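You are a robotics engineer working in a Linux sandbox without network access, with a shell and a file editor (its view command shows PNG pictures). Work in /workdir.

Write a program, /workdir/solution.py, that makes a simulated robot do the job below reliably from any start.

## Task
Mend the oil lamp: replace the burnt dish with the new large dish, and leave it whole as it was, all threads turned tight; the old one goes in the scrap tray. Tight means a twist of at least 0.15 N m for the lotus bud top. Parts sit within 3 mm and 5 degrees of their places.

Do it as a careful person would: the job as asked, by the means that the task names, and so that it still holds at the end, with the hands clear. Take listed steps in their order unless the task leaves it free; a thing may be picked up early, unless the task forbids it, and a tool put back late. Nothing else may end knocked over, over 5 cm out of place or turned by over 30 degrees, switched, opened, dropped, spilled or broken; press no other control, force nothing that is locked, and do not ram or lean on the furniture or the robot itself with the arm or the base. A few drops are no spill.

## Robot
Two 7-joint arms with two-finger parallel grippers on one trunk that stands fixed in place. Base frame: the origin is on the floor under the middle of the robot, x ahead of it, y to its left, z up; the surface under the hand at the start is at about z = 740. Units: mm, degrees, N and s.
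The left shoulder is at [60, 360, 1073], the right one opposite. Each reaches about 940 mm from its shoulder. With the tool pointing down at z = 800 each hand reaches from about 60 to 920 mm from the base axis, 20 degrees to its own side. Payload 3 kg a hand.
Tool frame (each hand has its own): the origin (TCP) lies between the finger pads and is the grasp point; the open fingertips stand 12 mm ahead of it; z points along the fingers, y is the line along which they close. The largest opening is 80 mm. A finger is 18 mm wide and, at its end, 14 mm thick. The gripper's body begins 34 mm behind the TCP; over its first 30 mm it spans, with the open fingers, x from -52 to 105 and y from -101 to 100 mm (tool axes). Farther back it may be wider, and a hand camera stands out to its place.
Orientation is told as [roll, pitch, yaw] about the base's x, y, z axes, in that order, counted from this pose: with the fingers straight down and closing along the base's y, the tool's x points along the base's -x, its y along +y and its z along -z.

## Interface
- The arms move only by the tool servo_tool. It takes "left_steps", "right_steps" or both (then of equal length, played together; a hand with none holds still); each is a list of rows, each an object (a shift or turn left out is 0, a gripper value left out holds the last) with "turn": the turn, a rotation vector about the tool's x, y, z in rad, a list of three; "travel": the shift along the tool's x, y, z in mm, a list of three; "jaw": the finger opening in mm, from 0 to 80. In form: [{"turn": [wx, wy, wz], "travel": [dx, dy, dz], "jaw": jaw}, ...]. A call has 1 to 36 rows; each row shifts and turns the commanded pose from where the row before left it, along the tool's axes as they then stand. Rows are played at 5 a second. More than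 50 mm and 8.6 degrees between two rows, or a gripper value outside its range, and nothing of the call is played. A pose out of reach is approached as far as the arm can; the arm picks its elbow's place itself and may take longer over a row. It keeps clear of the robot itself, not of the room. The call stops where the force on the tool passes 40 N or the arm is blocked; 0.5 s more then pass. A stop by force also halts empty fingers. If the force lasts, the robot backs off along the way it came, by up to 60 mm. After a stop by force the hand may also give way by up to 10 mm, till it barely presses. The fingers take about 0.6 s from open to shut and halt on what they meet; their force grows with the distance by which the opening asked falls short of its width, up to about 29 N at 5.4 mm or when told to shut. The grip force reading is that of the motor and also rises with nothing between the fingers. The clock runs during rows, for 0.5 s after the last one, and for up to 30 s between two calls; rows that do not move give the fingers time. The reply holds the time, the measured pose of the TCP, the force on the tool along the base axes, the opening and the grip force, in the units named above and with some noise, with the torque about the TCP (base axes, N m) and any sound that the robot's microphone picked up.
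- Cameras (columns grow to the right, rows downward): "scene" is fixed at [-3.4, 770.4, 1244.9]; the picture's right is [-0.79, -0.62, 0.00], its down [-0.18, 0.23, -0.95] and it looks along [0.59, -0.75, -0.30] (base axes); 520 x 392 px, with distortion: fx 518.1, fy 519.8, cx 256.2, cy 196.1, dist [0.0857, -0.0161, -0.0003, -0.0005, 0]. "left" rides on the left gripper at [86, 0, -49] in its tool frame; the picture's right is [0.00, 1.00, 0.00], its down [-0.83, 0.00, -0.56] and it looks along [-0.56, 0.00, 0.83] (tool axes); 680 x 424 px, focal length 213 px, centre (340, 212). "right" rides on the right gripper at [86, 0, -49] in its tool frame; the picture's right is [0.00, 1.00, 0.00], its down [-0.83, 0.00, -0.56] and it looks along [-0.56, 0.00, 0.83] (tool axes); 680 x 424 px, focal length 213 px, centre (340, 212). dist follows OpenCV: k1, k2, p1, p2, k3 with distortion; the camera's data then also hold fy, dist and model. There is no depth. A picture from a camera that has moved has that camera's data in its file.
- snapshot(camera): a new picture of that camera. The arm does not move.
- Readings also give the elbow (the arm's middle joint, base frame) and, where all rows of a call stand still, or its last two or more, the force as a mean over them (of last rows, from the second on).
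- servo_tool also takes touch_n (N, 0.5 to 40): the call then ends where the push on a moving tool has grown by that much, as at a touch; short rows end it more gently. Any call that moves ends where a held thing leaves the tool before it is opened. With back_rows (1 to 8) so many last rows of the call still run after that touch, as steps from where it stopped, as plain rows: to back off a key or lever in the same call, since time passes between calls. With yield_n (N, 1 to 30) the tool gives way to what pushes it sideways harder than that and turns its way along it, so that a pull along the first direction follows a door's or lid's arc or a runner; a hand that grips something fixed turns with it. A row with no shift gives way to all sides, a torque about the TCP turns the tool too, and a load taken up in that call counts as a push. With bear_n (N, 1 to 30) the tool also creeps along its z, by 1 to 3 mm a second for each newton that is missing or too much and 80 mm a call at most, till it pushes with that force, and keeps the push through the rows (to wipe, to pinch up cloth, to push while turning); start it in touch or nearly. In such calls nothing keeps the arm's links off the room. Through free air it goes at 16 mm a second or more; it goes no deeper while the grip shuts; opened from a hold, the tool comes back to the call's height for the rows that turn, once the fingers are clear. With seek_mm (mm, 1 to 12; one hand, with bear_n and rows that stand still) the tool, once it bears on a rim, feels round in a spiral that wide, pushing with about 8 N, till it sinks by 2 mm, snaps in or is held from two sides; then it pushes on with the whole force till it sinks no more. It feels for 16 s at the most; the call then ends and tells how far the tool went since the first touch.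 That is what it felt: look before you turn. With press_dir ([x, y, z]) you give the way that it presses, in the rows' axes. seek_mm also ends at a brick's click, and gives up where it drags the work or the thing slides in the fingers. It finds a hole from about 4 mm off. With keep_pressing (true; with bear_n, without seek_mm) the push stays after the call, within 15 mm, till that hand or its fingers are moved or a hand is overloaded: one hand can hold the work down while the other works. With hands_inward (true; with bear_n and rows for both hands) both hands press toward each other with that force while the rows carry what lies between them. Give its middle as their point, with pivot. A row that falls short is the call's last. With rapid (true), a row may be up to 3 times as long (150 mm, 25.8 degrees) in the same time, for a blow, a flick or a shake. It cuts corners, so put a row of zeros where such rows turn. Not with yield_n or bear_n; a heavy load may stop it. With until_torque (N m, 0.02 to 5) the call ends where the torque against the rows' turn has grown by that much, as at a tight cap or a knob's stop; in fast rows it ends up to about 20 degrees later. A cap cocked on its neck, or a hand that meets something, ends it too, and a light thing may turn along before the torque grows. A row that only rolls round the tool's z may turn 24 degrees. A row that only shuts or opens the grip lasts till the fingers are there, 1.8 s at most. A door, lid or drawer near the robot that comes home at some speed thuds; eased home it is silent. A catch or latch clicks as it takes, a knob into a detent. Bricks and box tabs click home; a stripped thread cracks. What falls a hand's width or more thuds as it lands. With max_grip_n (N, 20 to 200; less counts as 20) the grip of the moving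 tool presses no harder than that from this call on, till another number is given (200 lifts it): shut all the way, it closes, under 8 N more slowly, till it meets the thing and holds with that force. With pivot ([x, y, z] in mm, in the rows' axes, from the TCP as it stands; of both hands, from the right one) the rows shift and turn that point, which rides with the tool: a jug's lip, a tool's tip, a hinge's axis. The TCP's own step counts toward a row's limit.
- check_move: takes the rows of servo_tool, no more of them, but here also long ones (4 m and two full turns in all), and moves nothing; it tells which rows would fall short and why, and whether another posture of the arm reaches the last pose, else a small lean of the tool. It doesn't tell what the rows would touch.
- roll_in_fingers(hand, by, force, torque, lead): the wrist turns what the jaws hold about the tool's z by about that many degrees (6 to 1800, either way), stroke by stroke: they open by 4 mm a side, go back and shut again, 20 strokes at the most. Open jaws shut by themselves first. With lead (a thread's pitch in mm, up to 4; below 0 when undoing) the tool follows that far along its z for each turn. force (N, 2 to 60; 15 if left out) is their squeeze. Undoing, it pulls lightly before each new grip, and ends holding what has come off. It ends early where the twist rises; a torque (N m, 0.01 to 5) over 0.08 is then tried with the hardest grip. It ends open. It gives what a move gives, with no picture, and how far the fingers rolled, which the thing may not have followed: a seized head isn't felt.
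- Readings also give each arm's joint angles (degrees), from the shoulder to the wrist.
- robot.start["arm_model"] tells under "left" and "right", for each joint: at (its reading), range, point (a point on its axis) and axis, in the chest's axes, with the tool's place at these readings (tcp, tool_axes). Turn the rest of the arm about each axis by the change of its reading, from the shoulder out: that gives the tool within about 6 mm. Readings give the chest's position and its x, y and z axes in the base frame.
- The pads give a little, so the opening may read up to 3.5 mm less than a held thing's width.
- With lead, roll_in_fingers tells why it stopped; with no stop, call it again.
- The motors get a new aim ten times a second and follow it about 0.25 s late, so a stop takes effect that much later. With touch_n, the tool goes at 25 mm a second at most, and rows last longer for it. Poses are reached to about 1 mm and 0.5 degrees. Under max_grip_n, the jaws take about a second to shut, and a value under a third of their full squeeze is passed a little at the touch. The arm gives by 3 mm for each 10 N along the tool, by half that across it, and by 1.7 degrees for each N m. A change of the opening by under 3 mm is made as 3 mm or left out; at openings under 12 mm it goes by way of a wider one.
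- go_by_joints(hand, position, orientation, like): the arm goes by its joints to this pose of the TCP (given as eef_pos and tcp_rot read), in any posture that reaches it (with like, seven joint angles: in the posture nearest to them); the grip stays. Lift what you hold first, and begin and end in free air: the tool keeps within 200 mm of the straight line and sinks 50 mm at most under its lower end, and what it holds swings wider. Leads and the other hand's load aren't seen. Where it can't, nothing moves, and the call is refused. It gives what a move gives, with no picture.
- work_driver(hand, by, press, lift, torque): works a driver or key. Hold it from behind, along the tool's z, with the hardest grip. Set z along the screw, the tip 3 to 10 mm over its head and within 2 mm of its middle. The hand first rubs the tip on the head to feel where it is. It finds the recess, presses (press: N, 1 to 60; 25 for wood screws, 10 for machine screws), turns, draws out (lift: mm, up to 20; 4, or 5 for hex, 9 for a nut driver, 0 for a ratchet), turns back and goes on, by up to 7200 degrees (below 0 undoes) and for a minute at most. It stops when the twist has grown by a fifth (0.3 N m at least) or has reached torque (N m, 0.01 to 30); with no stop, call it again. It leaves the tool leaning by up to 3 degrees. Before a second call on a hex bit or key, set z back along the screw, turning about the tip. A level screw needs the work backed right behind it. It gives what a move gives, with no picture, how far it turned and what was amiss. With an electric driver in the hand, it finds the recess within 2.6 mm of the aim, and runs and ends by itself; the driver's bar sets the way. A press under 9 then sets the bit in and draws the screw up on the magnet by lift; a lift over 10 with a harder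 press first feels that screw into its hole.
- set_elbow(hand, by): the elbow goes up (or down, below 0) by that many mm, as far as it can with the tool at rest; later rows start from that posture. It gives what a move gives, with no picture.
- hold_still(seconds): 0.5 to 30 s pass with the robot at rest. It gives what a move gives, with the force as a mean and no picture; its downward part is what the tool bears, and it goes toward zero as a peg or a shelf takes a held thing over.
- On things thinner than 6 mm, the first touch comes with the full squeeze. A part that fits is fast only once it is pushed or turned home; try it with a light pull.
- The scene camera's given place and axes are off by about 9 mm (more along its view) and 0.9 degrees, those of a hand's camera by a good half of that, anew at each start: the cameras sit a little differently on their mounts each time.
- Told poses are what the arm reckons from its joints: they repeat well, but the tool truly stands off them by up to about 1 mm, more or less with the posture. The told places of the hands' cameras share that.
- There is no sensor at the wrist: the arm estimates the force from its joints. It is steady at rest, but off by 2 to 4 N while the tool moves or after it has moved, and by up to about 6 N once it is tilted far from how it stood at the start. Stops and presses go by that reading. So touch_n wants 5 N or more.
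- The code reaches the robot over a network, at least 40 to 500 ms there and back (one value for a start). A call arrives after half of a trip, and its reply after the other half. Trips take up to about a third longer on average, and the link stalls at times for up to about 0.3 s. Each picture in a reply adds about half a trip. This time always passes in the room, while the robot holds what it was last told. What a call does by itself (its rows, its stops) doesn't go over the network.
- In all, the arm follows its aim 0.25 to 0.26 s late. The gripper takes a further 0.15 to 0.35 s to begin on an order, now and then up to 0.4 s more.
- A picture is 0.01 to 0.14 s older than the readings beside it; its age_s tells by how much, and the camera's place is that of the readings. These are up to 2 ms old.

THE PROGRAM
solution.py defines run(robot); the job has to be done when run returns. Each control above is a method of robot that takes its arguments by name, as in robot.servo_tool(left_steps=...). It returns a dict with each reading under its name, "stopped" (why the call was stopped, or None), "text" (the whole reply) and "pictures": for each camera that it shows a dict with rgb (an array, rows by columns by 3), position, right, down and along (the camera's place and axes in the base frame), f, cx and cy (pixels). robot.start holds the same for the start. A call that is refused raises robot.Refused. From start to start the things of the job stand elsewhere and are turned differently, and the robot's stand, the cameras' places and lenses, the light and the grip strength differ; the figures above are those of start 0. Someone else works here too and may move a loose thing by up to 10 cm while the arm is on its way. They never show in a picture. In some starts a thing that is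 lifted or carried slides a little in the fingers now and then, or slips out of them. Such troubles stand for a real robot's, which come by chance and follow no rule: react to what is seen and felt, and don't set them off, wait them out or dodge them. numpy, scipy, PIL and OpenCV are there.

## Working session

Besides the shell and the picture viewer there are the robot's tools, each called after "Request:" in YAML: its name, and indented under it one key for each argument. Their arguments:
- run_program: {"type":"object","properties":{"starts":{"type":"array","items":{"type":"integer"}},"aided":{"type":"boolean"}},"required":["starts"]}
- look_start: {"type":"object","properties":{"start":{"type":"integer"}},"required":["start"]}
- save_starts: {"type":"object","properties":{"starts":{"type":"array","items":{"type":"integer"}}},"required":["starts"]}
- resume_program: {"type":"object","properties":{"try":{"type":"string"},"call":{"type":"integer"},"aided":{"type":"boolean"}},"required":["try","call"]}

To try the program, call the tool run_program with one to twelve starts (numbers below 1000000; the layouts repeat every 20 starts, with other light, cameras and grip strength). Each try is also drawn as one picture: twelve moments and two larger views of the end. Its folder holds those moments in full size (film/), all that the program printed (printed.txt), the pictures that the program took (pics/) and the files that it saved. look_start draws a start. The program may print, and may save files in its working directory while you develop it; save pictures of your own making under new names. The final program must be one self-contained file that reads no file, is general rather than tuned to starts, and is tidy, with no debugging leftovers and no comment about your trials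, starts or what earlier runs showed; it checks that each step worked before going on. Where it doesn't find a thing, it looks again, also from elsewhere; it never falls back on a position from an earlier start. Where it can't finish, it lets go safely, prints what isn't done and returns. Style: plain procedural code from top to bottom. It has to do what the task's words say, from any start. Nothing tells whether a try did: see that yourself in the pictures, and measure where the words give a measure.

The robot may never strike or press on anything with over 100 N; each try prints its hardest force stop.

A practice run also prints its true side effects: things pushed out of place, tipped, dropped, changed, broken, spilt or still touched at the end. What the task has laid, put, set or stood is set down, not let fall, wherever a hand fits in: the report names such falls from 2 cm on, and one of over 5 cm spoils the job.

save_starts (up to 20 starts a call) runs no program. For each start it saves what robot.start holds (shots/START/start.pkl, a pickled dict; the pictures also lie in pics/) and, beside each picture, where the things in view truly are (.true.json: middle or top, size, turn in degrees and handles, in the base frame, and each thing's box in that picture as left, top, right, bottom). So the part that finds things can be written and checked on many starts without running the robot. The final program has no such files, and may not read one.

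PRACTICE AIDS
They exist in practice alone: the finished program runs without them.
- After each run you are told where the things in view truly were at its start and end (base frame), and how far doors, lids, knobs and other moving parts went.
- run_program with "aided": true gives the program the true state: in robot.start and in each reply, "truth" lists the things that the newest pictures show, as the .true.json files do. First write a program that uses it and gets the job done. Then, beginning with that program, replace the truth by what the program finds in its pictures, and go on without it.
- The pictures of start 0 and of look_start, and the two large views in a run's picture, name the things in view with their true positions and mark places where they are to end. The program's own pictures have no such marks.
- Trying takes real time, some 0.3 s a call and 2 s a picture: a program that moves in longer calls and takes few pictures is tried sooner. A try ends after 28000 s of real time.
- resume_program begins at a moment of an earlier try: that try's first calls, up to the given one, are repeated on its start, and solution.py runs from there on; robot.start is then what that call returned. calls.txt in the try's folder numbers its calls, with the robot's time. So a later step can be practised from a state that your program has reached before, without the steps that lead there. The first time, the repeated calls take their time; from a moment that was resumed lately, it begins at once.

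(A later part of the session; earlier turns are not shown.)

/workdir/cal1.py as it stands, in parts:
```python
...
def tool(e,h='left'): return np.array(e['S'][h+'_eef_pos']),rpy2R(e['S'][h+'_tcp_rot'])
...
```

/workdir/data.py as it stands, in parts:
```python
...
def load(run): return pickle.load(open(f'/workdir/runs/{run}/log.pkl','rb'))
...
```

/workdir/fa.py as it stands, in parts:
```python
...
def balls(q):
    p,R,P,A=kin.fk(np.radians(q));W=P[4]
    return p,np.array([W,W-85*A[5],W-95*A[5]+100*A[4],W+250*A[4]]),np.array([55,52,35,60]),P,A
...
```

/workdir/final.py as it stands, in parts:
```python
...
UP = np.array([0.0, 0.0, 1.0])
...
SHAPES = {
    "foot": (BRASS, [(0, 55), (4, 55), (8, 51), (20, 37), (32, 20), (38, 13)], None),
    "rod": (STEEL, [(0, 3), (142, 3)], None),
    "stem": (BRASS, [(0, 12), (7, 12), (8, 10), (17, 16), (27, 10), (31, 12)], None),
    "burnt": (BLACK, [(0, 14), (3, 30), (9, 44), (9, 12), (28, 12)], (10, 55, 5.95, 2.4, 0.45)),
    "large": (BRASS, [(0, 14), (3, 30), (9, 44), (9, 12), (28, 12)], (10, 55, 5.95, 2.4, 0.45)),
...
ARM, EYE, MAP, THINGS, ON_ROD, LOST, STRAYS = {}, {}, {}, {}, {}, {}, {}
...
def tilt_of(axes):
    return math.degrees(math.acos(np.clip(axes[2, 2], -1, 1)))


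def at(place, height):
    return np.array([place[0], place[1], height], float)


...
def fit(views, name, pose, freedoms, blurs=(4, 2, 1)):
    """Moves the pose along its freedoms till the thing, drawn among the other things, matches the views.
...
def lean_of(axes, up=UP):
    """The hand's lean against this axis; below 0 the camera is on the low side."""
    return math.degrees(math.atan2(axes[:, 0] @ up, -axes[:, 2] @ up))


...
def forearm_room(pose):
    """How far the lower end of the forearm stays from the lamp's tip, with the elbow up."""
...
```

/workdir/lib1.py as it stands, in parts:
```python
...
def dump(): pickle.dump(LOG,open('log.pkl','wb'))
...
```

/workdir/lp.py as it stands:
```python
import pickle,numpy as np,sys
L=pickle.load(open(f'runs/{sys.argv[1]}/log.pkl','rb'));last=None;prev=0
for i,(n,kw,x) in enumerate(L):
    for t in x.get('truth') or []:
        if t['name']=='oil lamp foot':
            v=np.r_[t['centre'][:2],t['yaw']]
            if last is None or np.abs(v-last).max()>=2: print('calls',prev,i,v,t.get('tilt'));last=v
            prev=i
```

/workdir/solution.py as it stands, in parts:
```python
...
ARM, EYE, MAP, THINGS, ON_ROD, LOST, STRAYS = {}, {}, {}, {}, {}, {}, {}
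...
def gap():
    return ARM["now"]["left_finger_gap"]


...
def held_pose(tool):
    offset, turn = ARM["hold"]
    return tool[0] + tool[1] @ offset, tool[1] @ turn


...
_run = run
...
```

```bash
cd /workdir; for r in 017_start101 017_start102 017_start105 017_start106 017_start107 017_start109 018_start110 018_start111 018_start113 018_start114 022_start108 024_start108; do echo $r $(python lp.py $r | sed 's/calls//' | tr '\n' '|'); done; sed -n '1,22p;/took top call 215/,$p' runs/024_start130/out.txt | cut -c1-140
```

```text
017_start101 0 0 [523. 137. 120.] 0| 43 44 [525. 137. 121.] 0| 257 258 [527. 138. 119.] 0|
017_start102 0 0 [497. 92. 113.] 0| 271 272 [497. 93. 111.] 0|
017_start105 0 0 [604. 209. 72.] 0|
017_start106 0 0 [425. 102. 124.] 0| 266 267 [427. 102. 123.] 0| 273 274 [427. 102. 121.] 0|
017_start107 0 0 [576. 184. 80.] 0|
017_start109 0 0 [375. 163. 120.] 0|
018_start110 0 0 [653. 255. 96.] 0|
018_start111 0 0 [486. 89. 159.] 0|
018_start113 0 0 [384. 219. 116.] 0|
018_start114 0 0 [536. 123. 89.] 0|
022_start108 0 0 [447. 199. 106.] 0|
024_start108 0 0 [447. 199. 106.] 0|
   0.0 plan {}
  18.4   locate lamp True s0.71 err [0.6, -1.4, 0.0] yaw -0.0 tilt 0.0/0
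  18.4   locate tray True s0.56 err [-0.7, -2.8, 0.0] yaw -35.7 tilt 0.0/None
  18.4   locate large True s0.82 err [1.8, -1.9, 0.0] yaw -0.5 tilt 0.0/0
  18.4   choose [653.6, 253.6, 927.5] b247 l0 room 150
  37.0   locate lamp True s0.64 err [0.0, -0.8, 0.0] yaw -0.2 tilt 0.0/0
  41.9   feel False 927.5 [653.0, 254.2, 927.6] [-2.2, -0.8, 0.1]
  41.9   locate lamp True s0.53 err [-0.4, -0.3, 0.0] yaw -0.3 tilt 0.0/0
  44.0   locate lamp True s0.55 err [-0.2, -0.5, 0.0] yaw -0.4 tilt 0.0/0
  47.1   locate lamp True s0.54 err [0.3, -0.0, 0.0] yaw -0.4 tilt 0.0/0
  50.3   locate lamp True s0.58 err [0.2, -0.6, 0.0] yaw -0.4 tilt 0.0/0
  52.7   locate lamp True s0.57 err [0.3, -0.6, 0.0] yaw -0.3 tilt 0.0/0
  64.7   locate lamp True s0.59 err [0.2, -0.5, 0.0] yaw -0.3 tilt 0.0/0
  74.8   locate lamp True s0.59 err [0.2, -0.8, 0.0] yaw -0.2 tilt 0.0/0
  84.7   locate lamp True s0.59 err [0.2, -0.6, 0.0] yaw -0.1 tilt 0.0/0
  94.6   locate lamp True s0.59 err [0.3, -0.6, 0.0] yaw -0.2 tilt 0.0/0
 104.8   locate lamp True s0.58 err [0.2, -0.7, 0.0] yaw -0.1 tilt 0.0/0
 114.8   locate lamp True s0.59 err [0.2, -0.6, 0.0] yaw -0.2 tilt 0.0/0
 124.8   locate lamp True s0.58 err [0.3, -0.7, 0.0] yaw -0.2 tilt 0.0/0
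 135.0   locate lamp True s0.58 err [0.2, -0.8, 0.0] yaw -0.2 tilt 0.0/0
 142.1   feel False 941.3 [653.6, 254.9, 940.9] [-1.7, -0.7, -1.3]
 143.6 took top call 62
 415.1 took top call 215
 415.1   choose [653.6, 253.8, 933.3] b249 l-0 room 182
 418.5   hold  s0.66/0.66 fit err [-0.5, -1.0, 0.9] yaw 2.6 tilt 0.0/1 | kept err [-0.5, -1.0, 0.3] yaw 2.6 tilt 0.0/1 gap 26.5
 418.5   locate lamp True s0.65 err [0.3, -0.6, -0.0] yaw 0.0 tilt 0.0/0
 422.9   feel True 925.3 [652.9, 254.0, 933.0] [-1.2, -1.5, 1.3]
 426.4 PUT top call 221
 431.0   locate lamp True s0.53 err [0.9, -0.6, -0.0] yaw 0.1 tilt 0.0/0
 441.6   locate lamp True s0.53 err [1.2, -0.6, -0.0] yaw 0.1 tilt 0.0/0
 453.8   locate lamp True s0.53 err [1.0, -0.6, -0.0] yaw -0.1 tilt 0.0/0
 466.5   locate lamp True s0.54 err [1.1, -1.3, -0.0] yaw 0.5 tilt 0.0/0
 478.7   locate lamp True s0.53 err [1.0, -1.0, -0.0] yaw 0.7 tilt 0.0/0
 491.2   locate lamp True s0.53 err [0.6, -0.5, -0.0] yaw 0.6 tilt 0.0/0
 503.2   locate lamp True s0.52 err [0.6, -0.5, -0.0] yaw 0.4 tilt 0.0/0
 515.4   locate lamp True s0.51 err [0.1, -0.3, -0.0] yaw 0.8 tilt 0.0/0
 524.8   twist 0.11 past 45 grip 22.6 true [86.0, -2.0]
 527.5   locate lamp True s0.50 err [0.5, 0.3, -0.0] yaw 0.6 tilt 0.0/0
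 536.1   twist 0.15 past 52 grip 23.4 true [85.0, -124.0]
 538.8   locate lamp True s0.50 err [0.7, 0.3, -0.0] yaw 0.6 tilt 0.0/0
 545.8   twist 0.16 past 59 grip 23.0 true [85.0, -129.0]
 548.5   locate lamp True s0.47 err [0.9, 0.3, -0.0] yaw 0.6 tilt 0.0/0
 555.5   twist 0.17 past 66 grip 23.3 true [85.0, -134.0]
 558.2   locate lamp True s0.47 err [1.2, 0.4, -0.0] yaw 0.3 tilt 0.0/0
 566.6   twist -0.06 past 73 grip 23.1 true [85.0, -140.0]
 569.4   locate lamp True s0.49 err [0.5, 0.5, -0.0] yaw -0.1 tilt 0.0/0
 578.4   locate lamp True s0.65 err [0.8, -1.1, -0.0] yaw -0.1 tilt 0.0/0
 582.0   locate tray True s0.48 err [3.2, 0.9, 0.0] yaw -35.7 tilt 0.0/None
 582.0   locate burnt True s0.61 err [0.7, -1.7, 0.0] yaw 0.3 tilt 0.0/0
```

```bash
cd /workdir; python - <<'E'
import pickle,numpy as np
L=pickle.load(open('runs/024_start130/log.pkl','rb'))
for i,(n,kw,r) in enumerate(L):
    if 219<=i<=262:
        if 'left_eef_pos' in r:
            rows=kw.get('left_steps',[]);print(i,n[:5],len(rows),{k:v for k,v in kw.items() if k!='left_steps'},r['left_eef_pos'],r['left_tcp_rot'],'F',r['left_wrist_force'],'gap',r['left_finger_gap'],'T',r['left_wrist_torque'][2])
        else: print(i,'   ',[(t['centre'],t['yaw'],t['tilt']) for t in r.get('truth') or [] if t['name'] in('oil lamp foot','lotus bud top')])
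E
```

```text
219 servo 3 {} [653.6, 253.9, 947.2] [0.0, 0.0, 58.8] F [-1.4, -0.8, -0.7] gap 26.5 T 0.03
220 servo 2 {'touch_n': 6} [652.9, 254.0, 933.0] [0.1, -0.1, 58.8] F [-1.2, -1.5, 1.3] gap 26.5 T 0.24
221 servo 13 {} [654.2, 254.7, 932.5] [0.0, 0.2, -178.4] F [-1.1, 1.3, 2.2] gap 26.5 T 0.11
222 servo 15 {} [653.9, 254.0, 933.1] [0.0, -0.2, 85.2] F [-0.4, 0.1, 1.1] gap 36.7 T 0.07
223     [([653.0, 254.0, 830.0], 96.0, 0), ([653.0, 254.0, 934.0], 39.0, 0)]
224 servo 1 {'max_grip_n': 32} [653.4, 254.1, 933.1] [-0.1, -0.2, 85.0] F [-2.1, -1.0, 0.5] gap 26.9 T 0.13
225 servo 14 {} [654.1, 254.7, 932.5] [0.0, 0.3, -177.9] F [-3.5, 1.0, 4.2] gap 26.9 T 0.16
226 servo 15 {} [653.5, 252.6, 932.7] [-0.2, -0.2, 85.0] F [-0.8, -1.1, 1.7] gap 36.7 T 0.24
227     [([653.0, 254.0, 830.0], 96.0, 0), ([653.0, 254.0, 934.0], 136.0, 0)]
228 servo 2 {} [653.6, 252.8, 932.6] [-0.2, -0.2, 84.8] F [-0.8, -1.2, 1.5] gap 36.7 T 0.24
229 servo 1 {'max_grip_n': 32} [653.4, 252.8, 932.6] [-0.3, -0.2, 84.8] F [-2.3, -1.3, 0.0] gap 26.9 T 0.12
230 servo 14 {} [656.4, 254.4, 932.1] [-0.1, 0.4, -178.2] F [3.6, 1.4, 2.7] gap 26.5 T 0.05
231 servo 15 {} [653.9, 253.2, 931.9] [-0.2, -0.1, 85.1] F [-2.6, 0.4, -1.3] gap 36.7 T 0.07
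232     [([655.0, 254.0, 830.0], 94.0, 0), ([655.0, 254.0, 933.0], -127.0, 0)]
233 servo 2 {} [655.9, 252.8, 931.7] [-0.2, -0.1, 84.9] F [-2.8, -1.6, 1.8] gap 36.7 T 0.18
234 servo 1 {'max_grip_n': 32} [655.4, 252.9, 931.7] [-0.2, -0.1, 84.9] F [-4.1, -0.7, 2.2] gap 26.5 T 0.28
235 servo 14 {} [657.9, 254.1, 931.1] [-0.1, 0.3, -178.1] F [3.6, 1.7, 3.9] gap 26.5 T 0.08
236 servo 15 {} [656.1, 253.3, 931.2] [-0.1, 0.0, 84.8] F [-0.9, -1.2, -1.7] gap 36.7 T 0.21
237     [([656.0, 254.0, 830.0], 92.0, 0), ([656.0, 254.0, 932.0], -30.0, 0)]
238 servo 2 {} [657.0, 252.1, 931.0] [-0.1, 0.0, 84.6] F [-1.5, -0.8, -0.8] gap 36.7 T 0.22
239 servo 1 {'max_grip_n': 32} [656.5, 252.2, 931.0] [-0.2, 0.0, 84.6] F [-2.9, 0.3, -0.1] gap 26.9 T 0.21
240 servo 14 {} [658.6, 254.0, 930.3] [-0.1, 0.1, -178.1] F [2.4, 1.6, 3.8] gap 26.9 T 0.11
241 servo 15 {} [657.0, 252.3, 930.8] [-0.2, -0.1, 84.6] F [-2.3, -0.3, 0.8] gap 36.7 T 0.06
242     [([657.0, 254.0, 830.0], 91.0, 0), ([657.0, 254.0, 931.0], 67.0, 0)]
243 servo 2 {} [657.8, 252.6, 929.6] [-0.2, -0.1, 84.4] F [0.3, -0.3, 2.9] gap 36.7 T 0.12
244 servo 1 {'max_grip_n': 32} [657.1, 252.5, 929.5] [-0.2, -0.1, 84.4] F [-0.9, 1.1, 1.5] gap 26.5 T 0.04
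245 servo 14 {} [660.0, 253.6, 929.1] [0.1, 0.2, -178.1] F [4.7, -2.6, 0.1] gap 26.5 T 0.16
246 servo 15 {} [657.8, 252.8, 929.2] [-0.2, -0.2, 84.8] F [-1.4, -0.7, 1.3] gap 36.7 T 0.22
247     [([659.0, 253.0, 830.0], 89.0, 0), ([659.0, 253.0, 931.0], 164.0, 0)]
248 servo 2 {} [659.8, 252.5, 929.1] [-0.2, -0.2, 84.6] F [0.2, -0.8, 1.0] gap 36.7 T 0.07
249 servo 1 {'max_grip_n': 32} [658.8, 252.6, 929.3] [-0.2, -0.2, 84.6] F [-3.6, -1.5, 0.7] gap 26.5 T 0.09
250 servo 14 {} [660.6, 253.8, 928.6] [-0.1, 0.2, -178.4] F [1.6, 2.3, 1.6] gap 26.5 T 0.08
251 servo 15 {} [659.6, 252.0, 928.6] [-0.3, -0.1, 84.7] F [-0.9, -1.1, -0.3] gap 36.7 T 0.06
252     [([660.0, 253.0, 830.0], 88.0, 0), ([660.0, 253.0, 930.0], -99.0, 0)]
253 servo 2 {} [660.5, 251.9, 928.8] [-0.3, -0.1, 84.5] F [-1.4, -1.3, -0.6] gap 36.7 T 0.17
254 servo 1 {'max_grip_n': 32} [659.8, 252.0, 928.7] [-0.1, -0.1, 84.6] F [-5.9, -0.1, 0.5] gap 26.9 T 0.2
255 servo 14 {} [662.9, 253.6, 927.9] [0.0, 0.2, -178.5] F [4.8, 2.5, 3.9] gap 26.9 T 0.1
256 servo 15 {} [660.6, 251.9, 928.4] [-0.1, -0.1, 84.7] F [-2.6, -1.2, 1.5] gap 36.7 T -0.17
257     [([662.0, 253.0, 830.0], 86.0, 0), ([662.0, 253.0, 929.0], -2.0, 0)]
258 servo 2 {} [661.9, 252.9, 928.1] [-0.1, -0.1, 84.5] F [-2.7, -2.3, -0.6] gap 36.7 T 0.05
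259 servo 1 {'max_grip_n': 32} [661.6, 252.9, 928.1] [-0.1, -0.1, 84.5] F [-3.0, -1.9, -0.4] gap 26.9 T -0.02
260 servo 8 {} [662.4, 253.4, 928.0] [0.2, 0.0, -42.4] F [-3.3, 0.9, 3.8] gap 26.5 T 0.27
261 hold_ 0 {'seconds': 0.5} [662.4, 253.3, 928.0] [0.2, 0.0, -42.6] F [-3.2, 0.9, 3.5] gap 26.5 T 0.16
262 servo 1 {} [662.4, 253.3, 928.0] [0.2, -0.1, -42.6] F [-1.8, -1.5, -0.1] gap 36.7 T 0.06
```

```bash
cd /workdir; grep "choose\|check" runs/024_start104/out.txt | sed -n 11,24p | cut -c1-170; grep -A1 "LAID burnt" runs/017_start1*/out.txt runs/018*/out.txt | grep choose | cut -c1-150; cat > fa3.py <<'E'
import pickle,numpy as np,kin,glob,sys
from fa import balls
import final as M
for d in sorted(glob.glob('runs/017_start*')+glob.glob('runs/018_start*')+glob.glob('runs/016_start*')):
    L=pickle.load(open(d+'/log.pkl','rb'));lamp=None;o=[]
    for i,(n,kw,x) in enumerate(L):
        for t in x.get('truth') or []:
            if t['name']=='oil lamp foot': lamp=np.array(t['centre'][:2])
        if 'left_joint angles' in x and kw.get('left_steps')==[{'jaw':0}] and x['left_eef_pos'][2]<790:
            q=x['left_joint angles'];p,B,r,P,A=balls(q);R=kin.fk(np.radians(q))[1]
            M.THINGS['lamp']=M.at(lamp,740),np.eye(3)
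            o.append(f"{(np.hypot(np.linalg.norm(B[:,:2]-lamp,axis=1),np.clip(B[:,2]-920,0,None))-r).min():.0f}/{M.forearm_room((p,R)):.0f}")
    print(d[5:],o)
E
python fa3.py
```

```text
 239.0   choose [374.7, -102.7, 771.2] b278 l40 room 125
 251.2   choose [591.8, -41.4, 764.0] b100 l40 room 205
 266.6   choose [445.2, 162.5, 833.0] b103 l40 room 92
 271.5   choose [445.3, 163.0, 829.0] b101 l40 room 88
 274.6   choose [620.5, 100.9, 760.0] b85 l40 room 64
 292.0   choose [621.0, 101.3, 764.0] b212 l20 room 126
 305.7   choose [619.2, 99.9, 764.0] b211 l20 room 125
 317.5   choose [619.3, 99.6, 764.0] b212 l20 room 125
 326.7   choose [619.8, 100.0, 764.3] b212 l20 room 125
 338.4   choose [619.7, 100.1, 764.0] b212 l20 room 125
 347.8   choose [620.5, 100.0, 764.4] b212 l20 room 126
 359.8   choose [622.6, 94.2, 764.0] b205 l20 room 132
 359.8   choose [622.6, 94.2, 764.0] b205 l20 room 132
 379.2   choose [620.0, 100.0, 764.1] b207 l20 room 128
runs/017_start101/out.txt- 217.1   choose [709.3, -85.1, 764.0] b303 l40
runs/017_start102/out.txt- 217.4   choose [581.5, -122.0, 764.0] b310 l40
runs/017_start105/out.txt- 230.3   choose [572.6, -20.9, 764.0] b268 l40
runs/017_start106/out.txt- 239.7   choose [559.3, -188.1, 764.0] b317 l40
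runs/017_start107/out.txt- 209.9   choose [574.0, 27.1, 764.0] b268 l40
runs/017_start109/out.txt- 234.0   choose [584.9, -116.9, 764.0] b93 l40
016_start0 ['101/108', '138/134', '228/224', '55/51', '134/131']
016_start12 []
016_start16 ['101/105', '108/104', '234/233', '128/102', '71/96']
016_start3 ['124/121', '245/240', '257/251', '246/241', '241/235', '258/252', '258/252', '126/121', '182/179', '224/225']
017_start101 ['88/91', '151/146', '177/172', '148/136', '34/38']
017_start102 ['50/51', '127/121', '201/196', '128/110', '146/169']
017_start104 []
017_start105 ['70/73', '214/207', '164/159', '139/134', '164/171']
017_start106 ['121/124', '112/108', '179/179', '111/95', '94/125']
017_start107 ['10/10', '129/124', '191/184', '119/117', '181/186']
017_start108 []
017_start109 ['185/257', '158/157', '176/176', '57/97', '12/27']
018_start104 []
018_start108 []
018_start110 []
018_start111 []
018_start113 []
018_start114 []
```

```bash
cd /workdir; awk '$1>=215 && $1<=318' runs/024_start104/out.txt | cut -c1-190; awk '$1>=826 && $1<=950' runs/024_start104/out.txt | grep -v "locate\|feel" | cut -c1-170
```

```text
 215.7   STOP stopped in row 4 (left hand): the held thing left the tool; the commanded pose is now the measured one
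 217.1 take RAISED stopped in row 4 (left hand): the held thing left the tool; the commanded pose is now the 
 218.0   feel True 851.8 [444.9, 161.3, 881.2] [-0.1, 4.3, -5.3]
 226.4   fallen burnt 3 4 s0.09 err [1.2, -58.9, -69.0] yaw -7.0 tilt 0.0/0 [([450.0, 166.0, 823.0], 0)]
 226.4   choose [446.1, 160.9, 836.0] b275 l40 room 94
 230.5   locate lamp True s0.72 err [-0.3, -0.2, -0.0] yaw 1.1 tilt 0.0/0
 235.2   feel False 836.0 [445.2, 161.1, 836.6] [1.5, 0.5, 3.0]
 235.2   locate lamp True s0.83 err [0.0, 0.0, -0.0] yaw 0.7 tilt 0.0/0
 239.0 took burnt call 146
 239.0 found burnt False call 146
 239.0   choose [374.7, -102.7, 771.2] b278 l40 room 125
 241.0   hold  s0.84/0.83 fit err [-0.1, 0.1, 0.5] yaw -0.3 tilt 0.4/1 | kept err [-0.3, -0.2, 0.1] yaw -0.3 tilt 0.4/1 gap 23.0
 241.0   locate tray True s0.54 err [3.6, -1.2, 0.0] yaw 35.6 tilt 0.0/None
 247.6   feel True 740.0 [374.8, -103.3, 771.0] [-1.1, 1.4, 1.1]
 251.2   locate burnt True s0.80 err [0.2, -0.5, 0.0] yaw 0.2 tilt 0.0/0
 251.2 LAID burnt tray call 155
 251.2   choose [591.8, -41.4, 764.0] b100 l40 room 205
 260.9   locate large True s0.71 err [1.4, -0.1, 0.0] yaw -0.0 tilt 0.0/0
 264.7   feel False 764.0 [592.0, -39.5, 763.9] [2.2, 0.8, 1.5]
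 264.7   locate large True s0.78 err [0.6, -0.6, 0.0] yaw 0.2 tilt 0.0/0
 266.6 took large call 163
 266.6   choose [445.2, 162.5, 833.0] b103 l40 room 92
 271.5   hold SLID s0.43/0.39 fit err [0.7, -2.3, 3.9] yaw 0.3 tilt 0.4/2 | kept err [0.7, -2.3, 3.9] yaw 0.3 tilt 0.7/2 gap 23.0
 271.5   locate lamp True s0.56 err [1.0, 1.7, -0.0] yaw 0.7 tilt 0.0/0
 271.5   choose [445.3, 163.0, 829.0] b101 l40 room 88
 274.6   hold  s0.43/0.41 fit err [1.3, -2.0, 3.1] yaw -0.0 tilt 0.4/2 | kept err [1.3, -1.9, 3.5] yaw 0.0 tilt 0.1/2 gap 23.0
 274.6   locate lamp True s0.54 err [1.0, 1.4, -0.0] yaw 0.7 tilt 0.0/0
 274.6   choose [620.5, 100.9, 760.0] b85 l40 room 64
 282.1   hold  s0.33/0.37 fit err [0.9, -2.0, 2.8] yaw 0.4 tilt 0.0/3 | kept err [0.6, -2.6, 4.0] yaw 0.2 tilt 0.0/3 gap 23.0
 288.4   feel True 740.0 [620.7, 100.6, 764.6] [1.6, 2.2, -1.4]
 292.0   locate large True s0.66 err [1.5, -0.7, 0.0] yaw 0.3 tilt 0.0/0
 292.0 LAID large table call 178
 292.0 PUT large call 178
 292.0   choose [621.0, 101.3, 764.0] b212 l20 room 126
 300.0   locate large True s0.76 err [1.0, -0.7, 0.0] yaw 0.4 tilt 0.0/0
 303.8   feel False 764.0 [619.6, 100.9, 763.9] [-0.5, 1.5, 1.3]
 303.8   locate large True s0.73 err [1.1, -0.8, 0.0] yaw 0.7 tilt 0.0/0
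 305.7 took large call 185
 305.7   choose [619.2, 99.9, 764.0] b211 l20 room 125
 308.7   hold  s0.68/0.68 fit err [0.7, 0.0, 1.1] yaw 0.3 tilt 0.0/0 | kept err [0.6, 0.0, 0.3] yaw 0.3 tilt 0.0/0 gap 22.8
 313.9   feel True 740.0 [618.8, 99.8, 764.2] [1.0, 2.2, -1.3]
 317.5   locate large True s0.76 err [0.8, -0.4, 0.0] yaw -0.5 tilt 0.0/0
 317.5 LAID large table call 194
 317.5 PUT large call 194
 317.5   choose [619.3, 99.6, 764.0] b212 l20 room 125
 827.8   fallen large 3 4 s0.84 err [1.5, -1.3, 0.0] yaw -0.2 tilt 0.0/0 [([618.0, 96.0, 754.0], 0)]
 827.8 found large False call 567
 827.8   choose [614.4, 97.7, 764.0] b86 l40 room 68
 827.8   choose [614.4, 97.7, 764.0] b86 l40 room 68
 839.8   fallen large 4 1 s0.82 err [1.7, 0.2, 0.0] yaw -0.1 tilt 0.0/0 [([618.0, 96.0, 754.0], 0)]
 845.4   fallen large 5 1 s0.77 err [1.1, 0.2, 0.0] yaw -0.0 tilt 0.0/0 [([618.0, 96.0, 754.0], 0)]
 852.1 took large call 576
 852.1   choose [445.1, 162.2, 833.4] b296 l40 room 90
 862.1   hold  s0.54/0.55 fit err [-1.0, -0.5, 0.4] yaw 0.7 tilt 0.0/1 | kept err [-1.0, -1.4, 0.0] yaw 0.7 tilt 0.0/1 gap 23.0
 877.4   sits True s0.69 err [0.7, -3.0, 0.0] yaw -0.1 tilt 0.0/0 rel -0.8
 877.4 PUT large call 586
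 877.4   choose [661.1, 360.5, 757.0] b275 l40 room 261
 885.9 took spool call 593
 885.9   choose [445.1, 162.3, 854.2] b284 l40 room 109
 885.9   STOP stopped in row 4 (left hand): the held thing left the tool; the commanded pose is now the measured one
 887.4 put_on_rod RAISED stopped in row 4 (left hand): the held thing left the tool; the commanded pose is now the 
 895.7   fallen spool 3 4 s0.83 err [1.5, -1.6, 0.0] yaw -1.0 tilt 90.0/90 [([635.0, 344.0, 752.0], 90)]
 895.7 found spool False call 602
 895.7   choose [636.5, 342.4, 755.8] b215 l-28 room 158
 895.7   choose [636.5, 342.4, 755.8] b215 l-28 room 158
 902.1   fallen spool 4 1 s0.80 err [-0.3, -0.8, 0.0] yaw -1.1 tilt 90.0/90 [([635.0, 344.0, 752.0], 90)]
 908.0   fallen spool 5 1 s0.77 err [-0.4, -0.8, 0.0] yaw -0.4 tilt 90.0/90 [([635.0, 344.0, 752.0], 90)]
 914.0 took spool call 610
 914.0   choose [401.1, 407.3, 756.3] b252 l48 room 269
 919.5   hold  s0.76/0.73 fit err [233.4, -58.7, -63.0] yaw -8.4 tilt 90.0/14 | kept err [-1.1, -1.1, 0.1] yaw 32.3 tilt 165.8/14 gap 22.8
 925.7 LAID spool table call 617
 925.7 PUT spool call 617
 932.6   fallen spool 3 4 s0.63 err [0.9, -2.2, 0.0] yaw 24.0 tilt 0.0/0 [([401.0, 407.0, 753.0], 0)]
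 932.6 found spool False call 623
 932.6   choose [401.9, 404.8, 757.0] b247 l40 room 231
 932.6   choose [401.9, 404.8, 757.0] b247 l40 room 231
 937.2   fallen spool 4 1 s0.65 err [0.2, -1.4, 0.0] yaw 24.0 tilt 0.0/0 [([401.0, 407.0, 753.0], 0)]
 942.0   fallen spool 5 1 s0.68 err [-0.4, -1.1, 0.0] yaw 24.0 tilt 0.0/0 [([401.0, 407.0, 753.0], 0)]
 948.2 took spool call 632
 948.2   choose [445.1, 162.4, 853.6] b284 l40 room 109
```

```bash
cd /workdir; cat dev3.py; cat > replay.py <<'E'
import sys,pickle,json,glob,os,importlib.util,numpy as np,cv2,copy
class End(BaseException): pass
class Replay:
    mock=1
    class Refused(Exception): pass
    def __init__(s,run):
        s.d=f'/workdir/runs/{run}';s.L=pickle.load(open(s.d+'/log.pkl','rb'));s.i=0;s.cal=[l.split() for l in open(s.d+'/calls.txt') if l[0].isdigit()]
        s.start=dict(s.L[0][2],pictures={'left':s.pic(0)});s.files=sorted(glob.glob(s.d+'/pics/*_left.png'));s.k=0
    def pic(s,n,f=None):
        f=f or f'{s.d}/pics/000_left.png';j=json.load(open(f[:-3]+'json'));j['rgb']=cv2.imread(f)[...,::-1].copy();j['file']=f;return j
    def __getattr__(s,name):
        def call(**kw):
            s.i+=1
            if s.i>=len(s.L) or s.L[s.i][0]!=name: raise End(f'diverged at {s.i}/{len(s.L)}')
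            r=s.L[s.i][2]
            if name=='snapshot': s.k+=1;r=dict(r,pictures={'left':s.pic(0,s.files[s.k])});s.truth=r.get('truth')
            return r
        return call
def load(run):
    spec=importlib.util.spec_from_file_location('s'+run,f'/workdir/runs/{run}/solution.py');M=importlib.util.module_from_spec(spec);spec.loader.exec_module(M);return M
if __name__=='__main__':
    os.makedirs('/tmp/rp',exist_ok=True);os.makedirs(f'/tmp/rp/{sys.argv[1]}',exist_ok=True);os.chdir(f'/tmp/rp/{sys.argv[1]}')
    for run in sys.argv[1:]:
        M=load(run);R=Replay(run);out=[];f=M.check_hold
        def hook(view):
            if not M.ARM.get('askew') and M.gap()>12:
                v=dict(view,colours=(view['colours']*255).astype(np.uint8));v.pop('ground')
                out.append(dict(run=run,view=v,name=M.ARM['held'],before=M.held_pose(view['tool']),THINGS=copy.deepcopy(M.THINGS),ON_ROD=dict(M.ON_ROD),truth=R.truth,clock=M.ARM['now']['clock'],file=R.files[R.k]))
            return f(view)
        M.check_hold=hook
        try: M._run(R);print(run,'complete',len(out),flush=True)
        except End as e: print(run,e,len(out),flush=True)
        pickle.dump(out,open(f'/tmp/rp/{run}.pkl','wb'))
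E
export OMP_NUM_THREADS=1; (timeout 560 python replay.py 024_start130 024_start131 017_start101 017_start102 017_start109 024_start108 > /tmp/a.txt 2>&1 & timeout 560 python replay.py 017_start105 017_start106 017_start107 024_start104 > /tmp/b.txt 2>&1; wait); tail /tmp/a.txt /tmp/b.txt
```

```text
import glob,json,pickle,os,re
from dev2 import *
def pics(run):
    out=[]
    for f in sorted(glob.glob(f'/workdir/runs/{run}/pics/*_left.png'),key=lambda f:int(os.path.basename(f).split('_')[0])):
        d=json.load(open(f[:-4]+'.json'));d['file']=f;out.append(d)
    return out
def full(p): return dict(p,rgb=cv2.imread(p['file'])[:,:,::-1].copy())
def setup3(run):
    P=pics(run)
    for d in (THINGS,ON_ROD,MAP,EYE): d.clear()
    x=np.array([0,1.,0]);al=np.array([-0.5592,0,0.829]);EYE['mount']=(np.array([86.,0,-49]),np.column_stack([x,np.cross(al,x),al]))
    L=load(RUNS[0]);e=[e for e in L if e['cam']=='left'][0];p,R=toolpose(e['S']);c,C=told_camera(e['pic']);EYE['mount']=(R.T@(c-p),R.T@C)
    calibrate([full(p) for p in P[:6]])
    ON_ROD.update({n:h for n,h in SEATS.items() if n!='large'})
    return P
def clock_of(run): return [float(l.split()[1]) for l in open(f'/workdir/runs/{run}/calls.txt') if 'snapshot' in l]
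==> /tmp/a.txt <==
  File "/workdir/runs/017_start101/solution.py", line 1125, in g
    if after: after(r, *a, **k)
              ~~~~~^^^^^^^^^^^^
  File "/workdir/runs/017_start101/solution.py", line 1133, in <lambda>
    _wrap("locate", lambda r, n, v: _p("  locate", n, r, f"s{_score(THINGS.get(n)):.2f}", _err(n, THINGS[n]) if r else ""))
                                    ~~^^^^^^^^^^^^^^^^^^^^^^^^^^^^^^^^^^^^^^^^^^^^^^^^^^^^^^^^^^^^^^^^^^^^^^^^^^^^^^^^^^^^
  File "/workdir/runs/017_start101/solution.py", line 1099, in _p
    _OUT[0].write(f"{ARM.get('now', {}).get('clock', 0):6.1f} " + " ".join(str(x) for x in a) + "\n"); _OUT[0].flush()
    ~~~~^^^
IndexError: list index out of range

==> /tmp/b.txt <==
  File "/workdir/runs/017_start105/solution.py", line 1125, in g
    if after: after(r, *a, **k)
              ~~~~~^^^^^^^^^^^^
  File "/workdir/runs/017_start105/solution.py", line 1133, in <lambda>
    _wrap("locate", lambda r, n, v: _p("  locate", n, r, f"s{_score(THINGS.get(n)):.2f}", _err(n, THINGS[n]) if r else ""))
                                    ~~^^^^^^^^^^^^^^^^^^^^^^^^^^^^^^^^^^^^^^^^^^^^^^^^^^^^^^^^^^^^^^^^^^^^^^^^^^^^^^^^^^^^
  File "/workdir/runs/017_start105/solution.py", line 1099, in _p
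    _OUT[0].write(f"{ARM.get('now', {}).get('clock', 0):6.1f} " + " ".join(str(x) for x in a) + "\n"); _OUT[0].flush()
    ~~~~^^^
IndexError: list index out of range
```

```bash
cd /workdir; sed -i "s|        M.check_hold=hook|        M.check_hold=hook;M._OUT[:]=[open('out.txt','w')]|" replay.py; export OMP_NUM_THREADS=1; (timeout 560 python replay.py 024_start130 024_start131 017_start101 017_start102 017_start109 024_start108 > /tmp/a.txt 2>&1 & timeout 560 python replay.py 017_start105 017_start106 017_start107 024_start104 > /tmp/b.txt 2>&1; wait); tail /tmp/a.txt /tmp/b.txt | cut -c1-200
```

```text
==> /tmp/a.txt <==
024_start131 complete 10
The top is tight; after the last steps it still bore up to 0.16 N m
017_start101 complete 10
The top is tight; after the last steps it still bore up to 0.24 N m
017_start102 complete 11
The top is tight; after the last steps it still bore up to 0.18 N m
017_start109 complete 10
Mishap: stopped in row 7 (left hand): the held thing left the tool; the commanded pose is now the measured one
The top is tight; after the last steps it still bore up to 0.19 N m
024_start108 complete 10

==> /tmp/b.txt <==
017_start106 complete 10
The top is tight; after the last steps it still bore up to 0.23 N m
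017_start107 complete 10
Mishap: stopped in row 4 (left hand): the held thing left the tool; the commanded pose is now the measured one
Mishap: stopped in row 4 (left hand): the held thing left the tool; the commanded pose is now the measured one
Mishap: stopped in row 4 (left hand): the held thing left the tool; the commanded pose is now the measured one
Mishap: stopped in row 5 (left hand): the held thing left the tool; the commanded pose is now the measured one
Mishap: stopped in row 4 (left hand): the held thing left the tool; the commanded pose is now the measured one
Stopped, as too much has gone wrong. Not done: the bead is not on the lamp, the top is not on the lamp, the top is not tight.
024_start104 complete 33
```

```bash
cd /workdir; cat > h1.py <<'E'
import pickle,glob,numpy as np,final as M,math
from final import *
NAMES = dict(large="large dish", burnt="burnt dish", small="small dish", spool="lamp spool", bead="red enamel bead", top="lotus bud top")
def cases():
    for f in sorted(glob.glob('/tmp/rp/*.pkl')):
        for c in pickle.load(open(f,'rb')):
            c['view']['colours']=c['view']['colours'].astype(np.float32)/255
            THINGS.clear();THINGS.update(c['THINGS']);ON_ROD.clear();ON_ROD.update(c['ON_ROD']);yield c
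def test(c,before):
    view,name=c['view'],c['name'];tool=view['tool'];x,y,z=tool[1].T
    spins=[np.r_[0,0,0,before[1][:,2]]] if SHAPES[name][2] else []
    swing=2*np.r_[np.cross(np.radians(y),before[0]-tool[0]),y]
    slides=[np.r_[way,0,0,0] for way in ([x,z] if spins else [z if lean_of(tool[1])<20 else .5*x+.87*z])]
    k=fit([view],name,before,np.array(spins));f=fit([view],name,before,np.array(slides+spins));w=fit([view],name,before,np.array(slides+spins+[swing]))
    return k[1],f[1],np.linalg.norm(f[0][0]-before[0]),w[1],tilt_of(before[1].T@w[0][1])
if __name__=='__main__':
  R={}
  for c in cases():
    b=c['before'];a=test(c,b);s=test(c,(b[0]+4*UP,b[1]));t=[t['tilt'] for t in c['truth'] if t['name']==NAMES[c['name']]]
    R.setdefault(c['name'],[]).append(a+s)
    if a[2]>2 or a[1]<.5 or a[3]-a[1]>.08: print(c['run'],c['clock'],c['name'],np.round(a,2),'| slid4',np.round(s[:3],2),t)
  for n,r in R.items():
    r=np.array(r);print(n,len(r),'kept min',r[:,0].min().round(2),'gain max',np.sort(r[:,1]-r[:,0])[-3:].round(2),'shift',np.sort(r[:,2])[-3:].round(1),'| slid4 gain min',np.sort(r[:,6]-r[:,5])[:3].round(2),'shift',r[:,7].min().round(1),r[:,7].max().round(1))
E
OMP_NUM_THREADS=1 timeout 570 python h1.py
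```

```text
017_start101 141.7 bead [ 0.07  0.57  2.3   0.7  12.06] | slid4 [-0.03  0.58  6.35] [0]
017_start101 305.9 bead [ 0.56  0.61  0.69  0.76 14.68] | slid4 [-0.12  0.61  4.7 ] [0]
017_start102 229.7 large [0.61 0.76 3.02 0.77 2.45] | slid4 [0.22 0.76 6.96] [2]
017_start102 308.2 bead [ 0.53  0.59  0.76  0.75 14.36] | slid4 [-0.15  0.59  4.77] [0]
017_start105 149.0 bead [0.16 0.56 2.12 0.65 9.21] | slid4 [-0.23  0.56  6.14] [0]
017_start105 325.8 bead [ 0.34  0.48  1.05  0.65 13.37] | slid4 [-0.12  0.48  5.07] [0]
017_start106 173.0 bead [ 0.24  0.49  1.73  0.64 16.47] | slid4 [-0.1   0.49  5.74] [0]
017_start106 332.6 bead [ 0.57  0.59  0.32  0.75 15.17] | slid4 [-0.14  0.59  4.32] [0]
017_start107 298.9 bead [ 0.52  0.53  0.18  0.7  15.05] | slid4 [-0.11  0.54  4.23] [4]
017_start109 339.8 bead [5.100e-01 5.100e-01 1.000e-02 7.400e-01 1.728e+01] | slid4 [-0.1   0.52  4.  ] [0]
024_start104 131.9 top [0.46 0.47 0.64 0.48 1.14] | slid4 [0.05 0.48 3.39] [0]
024_start104 153.2 bead [ 0.36  0.49  1.21  0.63 13.21] | slid4 [-0.11  0.5   5.22] [6]
024_start104 271.5 large [0.37 0.43 3.96 0.39 5.31] | slid4 [0.42 0.44 0.55] [2]
024_start104 274.6 large [0.43 0.43 0.55 0.42 3.46] | slid4 [0.3  0.44 4.86] [2]
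024_start104 282.1 large [0.32 0.33 1.56 0.37 5.72] | slid4 [0.2  0.34 5.23] [3]
024_start104 748.8 large [0.3  0.47 3.32 0.55 3.58] | slid4 [0.45 0.47 0.82] [3]
024_start104 754.5 large [0.47 0.47 0.13 0.55 3.73] | slid4 [0.37 0.47 4.14] [3]
024_start108 342.7 bead [ 0.49  0.61  1.03  0.75 13.23] | slid4 [-0.24  0.61  5.05] [0]
024_start108 368.9 top [0.49 0.49 0.38 0.51 4.75] | slid4 [0.07 0.5  3.62] [0]
024_start130 174.7 bead [ 0.5   0.67  1.23  0.77 11.36] | slid4 [-0.36  0.68  5.24] [0]
024_start130 389.5 bead [ 0.31  0.35  0.74  0.64 18.66] | slid4 [-0.01  0.35  4.77] [0]
024_start131 170.2 bead [ 0.1   0.5   2.15  0.63 16.92] | slid4 [-0.1   0.52  6.14] [0]
024_start131 361.3 bead [ 0.48  0.63  1.04  0.74 10.85] | slid4 [-0.17  0.64  5.05] [0]
top 19 kept min 0.46 gain max [0.06 0.09 0.09] shift [0.9 1.1 1.1] | slid4 gain min [0.43 0.43 0.45] shift 2.9 5.1
bead 19 kept min 0.07 gain max [0.4  0.4  0.51] shift [2.1 2.1 2.3] | slid4 gain min [0.36 0.59 0.6 ] shift 4.0 6.4
small 20 kept min 0.56 gain max [0.12 0.12 0.2 ] shift [1.3 1.5 1.8] | slid4 gain min [0.14 0.17 0.17] shift 2.4 4.8
spool 20 kept min 0.39 gain max [0.22 0.23 0.31] shift [0.8 0.9 1.2] | slid4 gain min [0.23 0.24 0.31] shift 1.0 2.9
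burnt 11 kept min 0.74 gain max [0.06 0.06 0.09] shift [1.2 1.3 1.4] | slid4 gain min [0.16 0.2  0.22] shift 2.6 4.5
large 35 kept min 0.3 gain max [0.08 0.15 0.17] shift [3.  3.3 4. ] | slid4 gain min [0.01 0.02 0.11] shift 0.6 7.0
```

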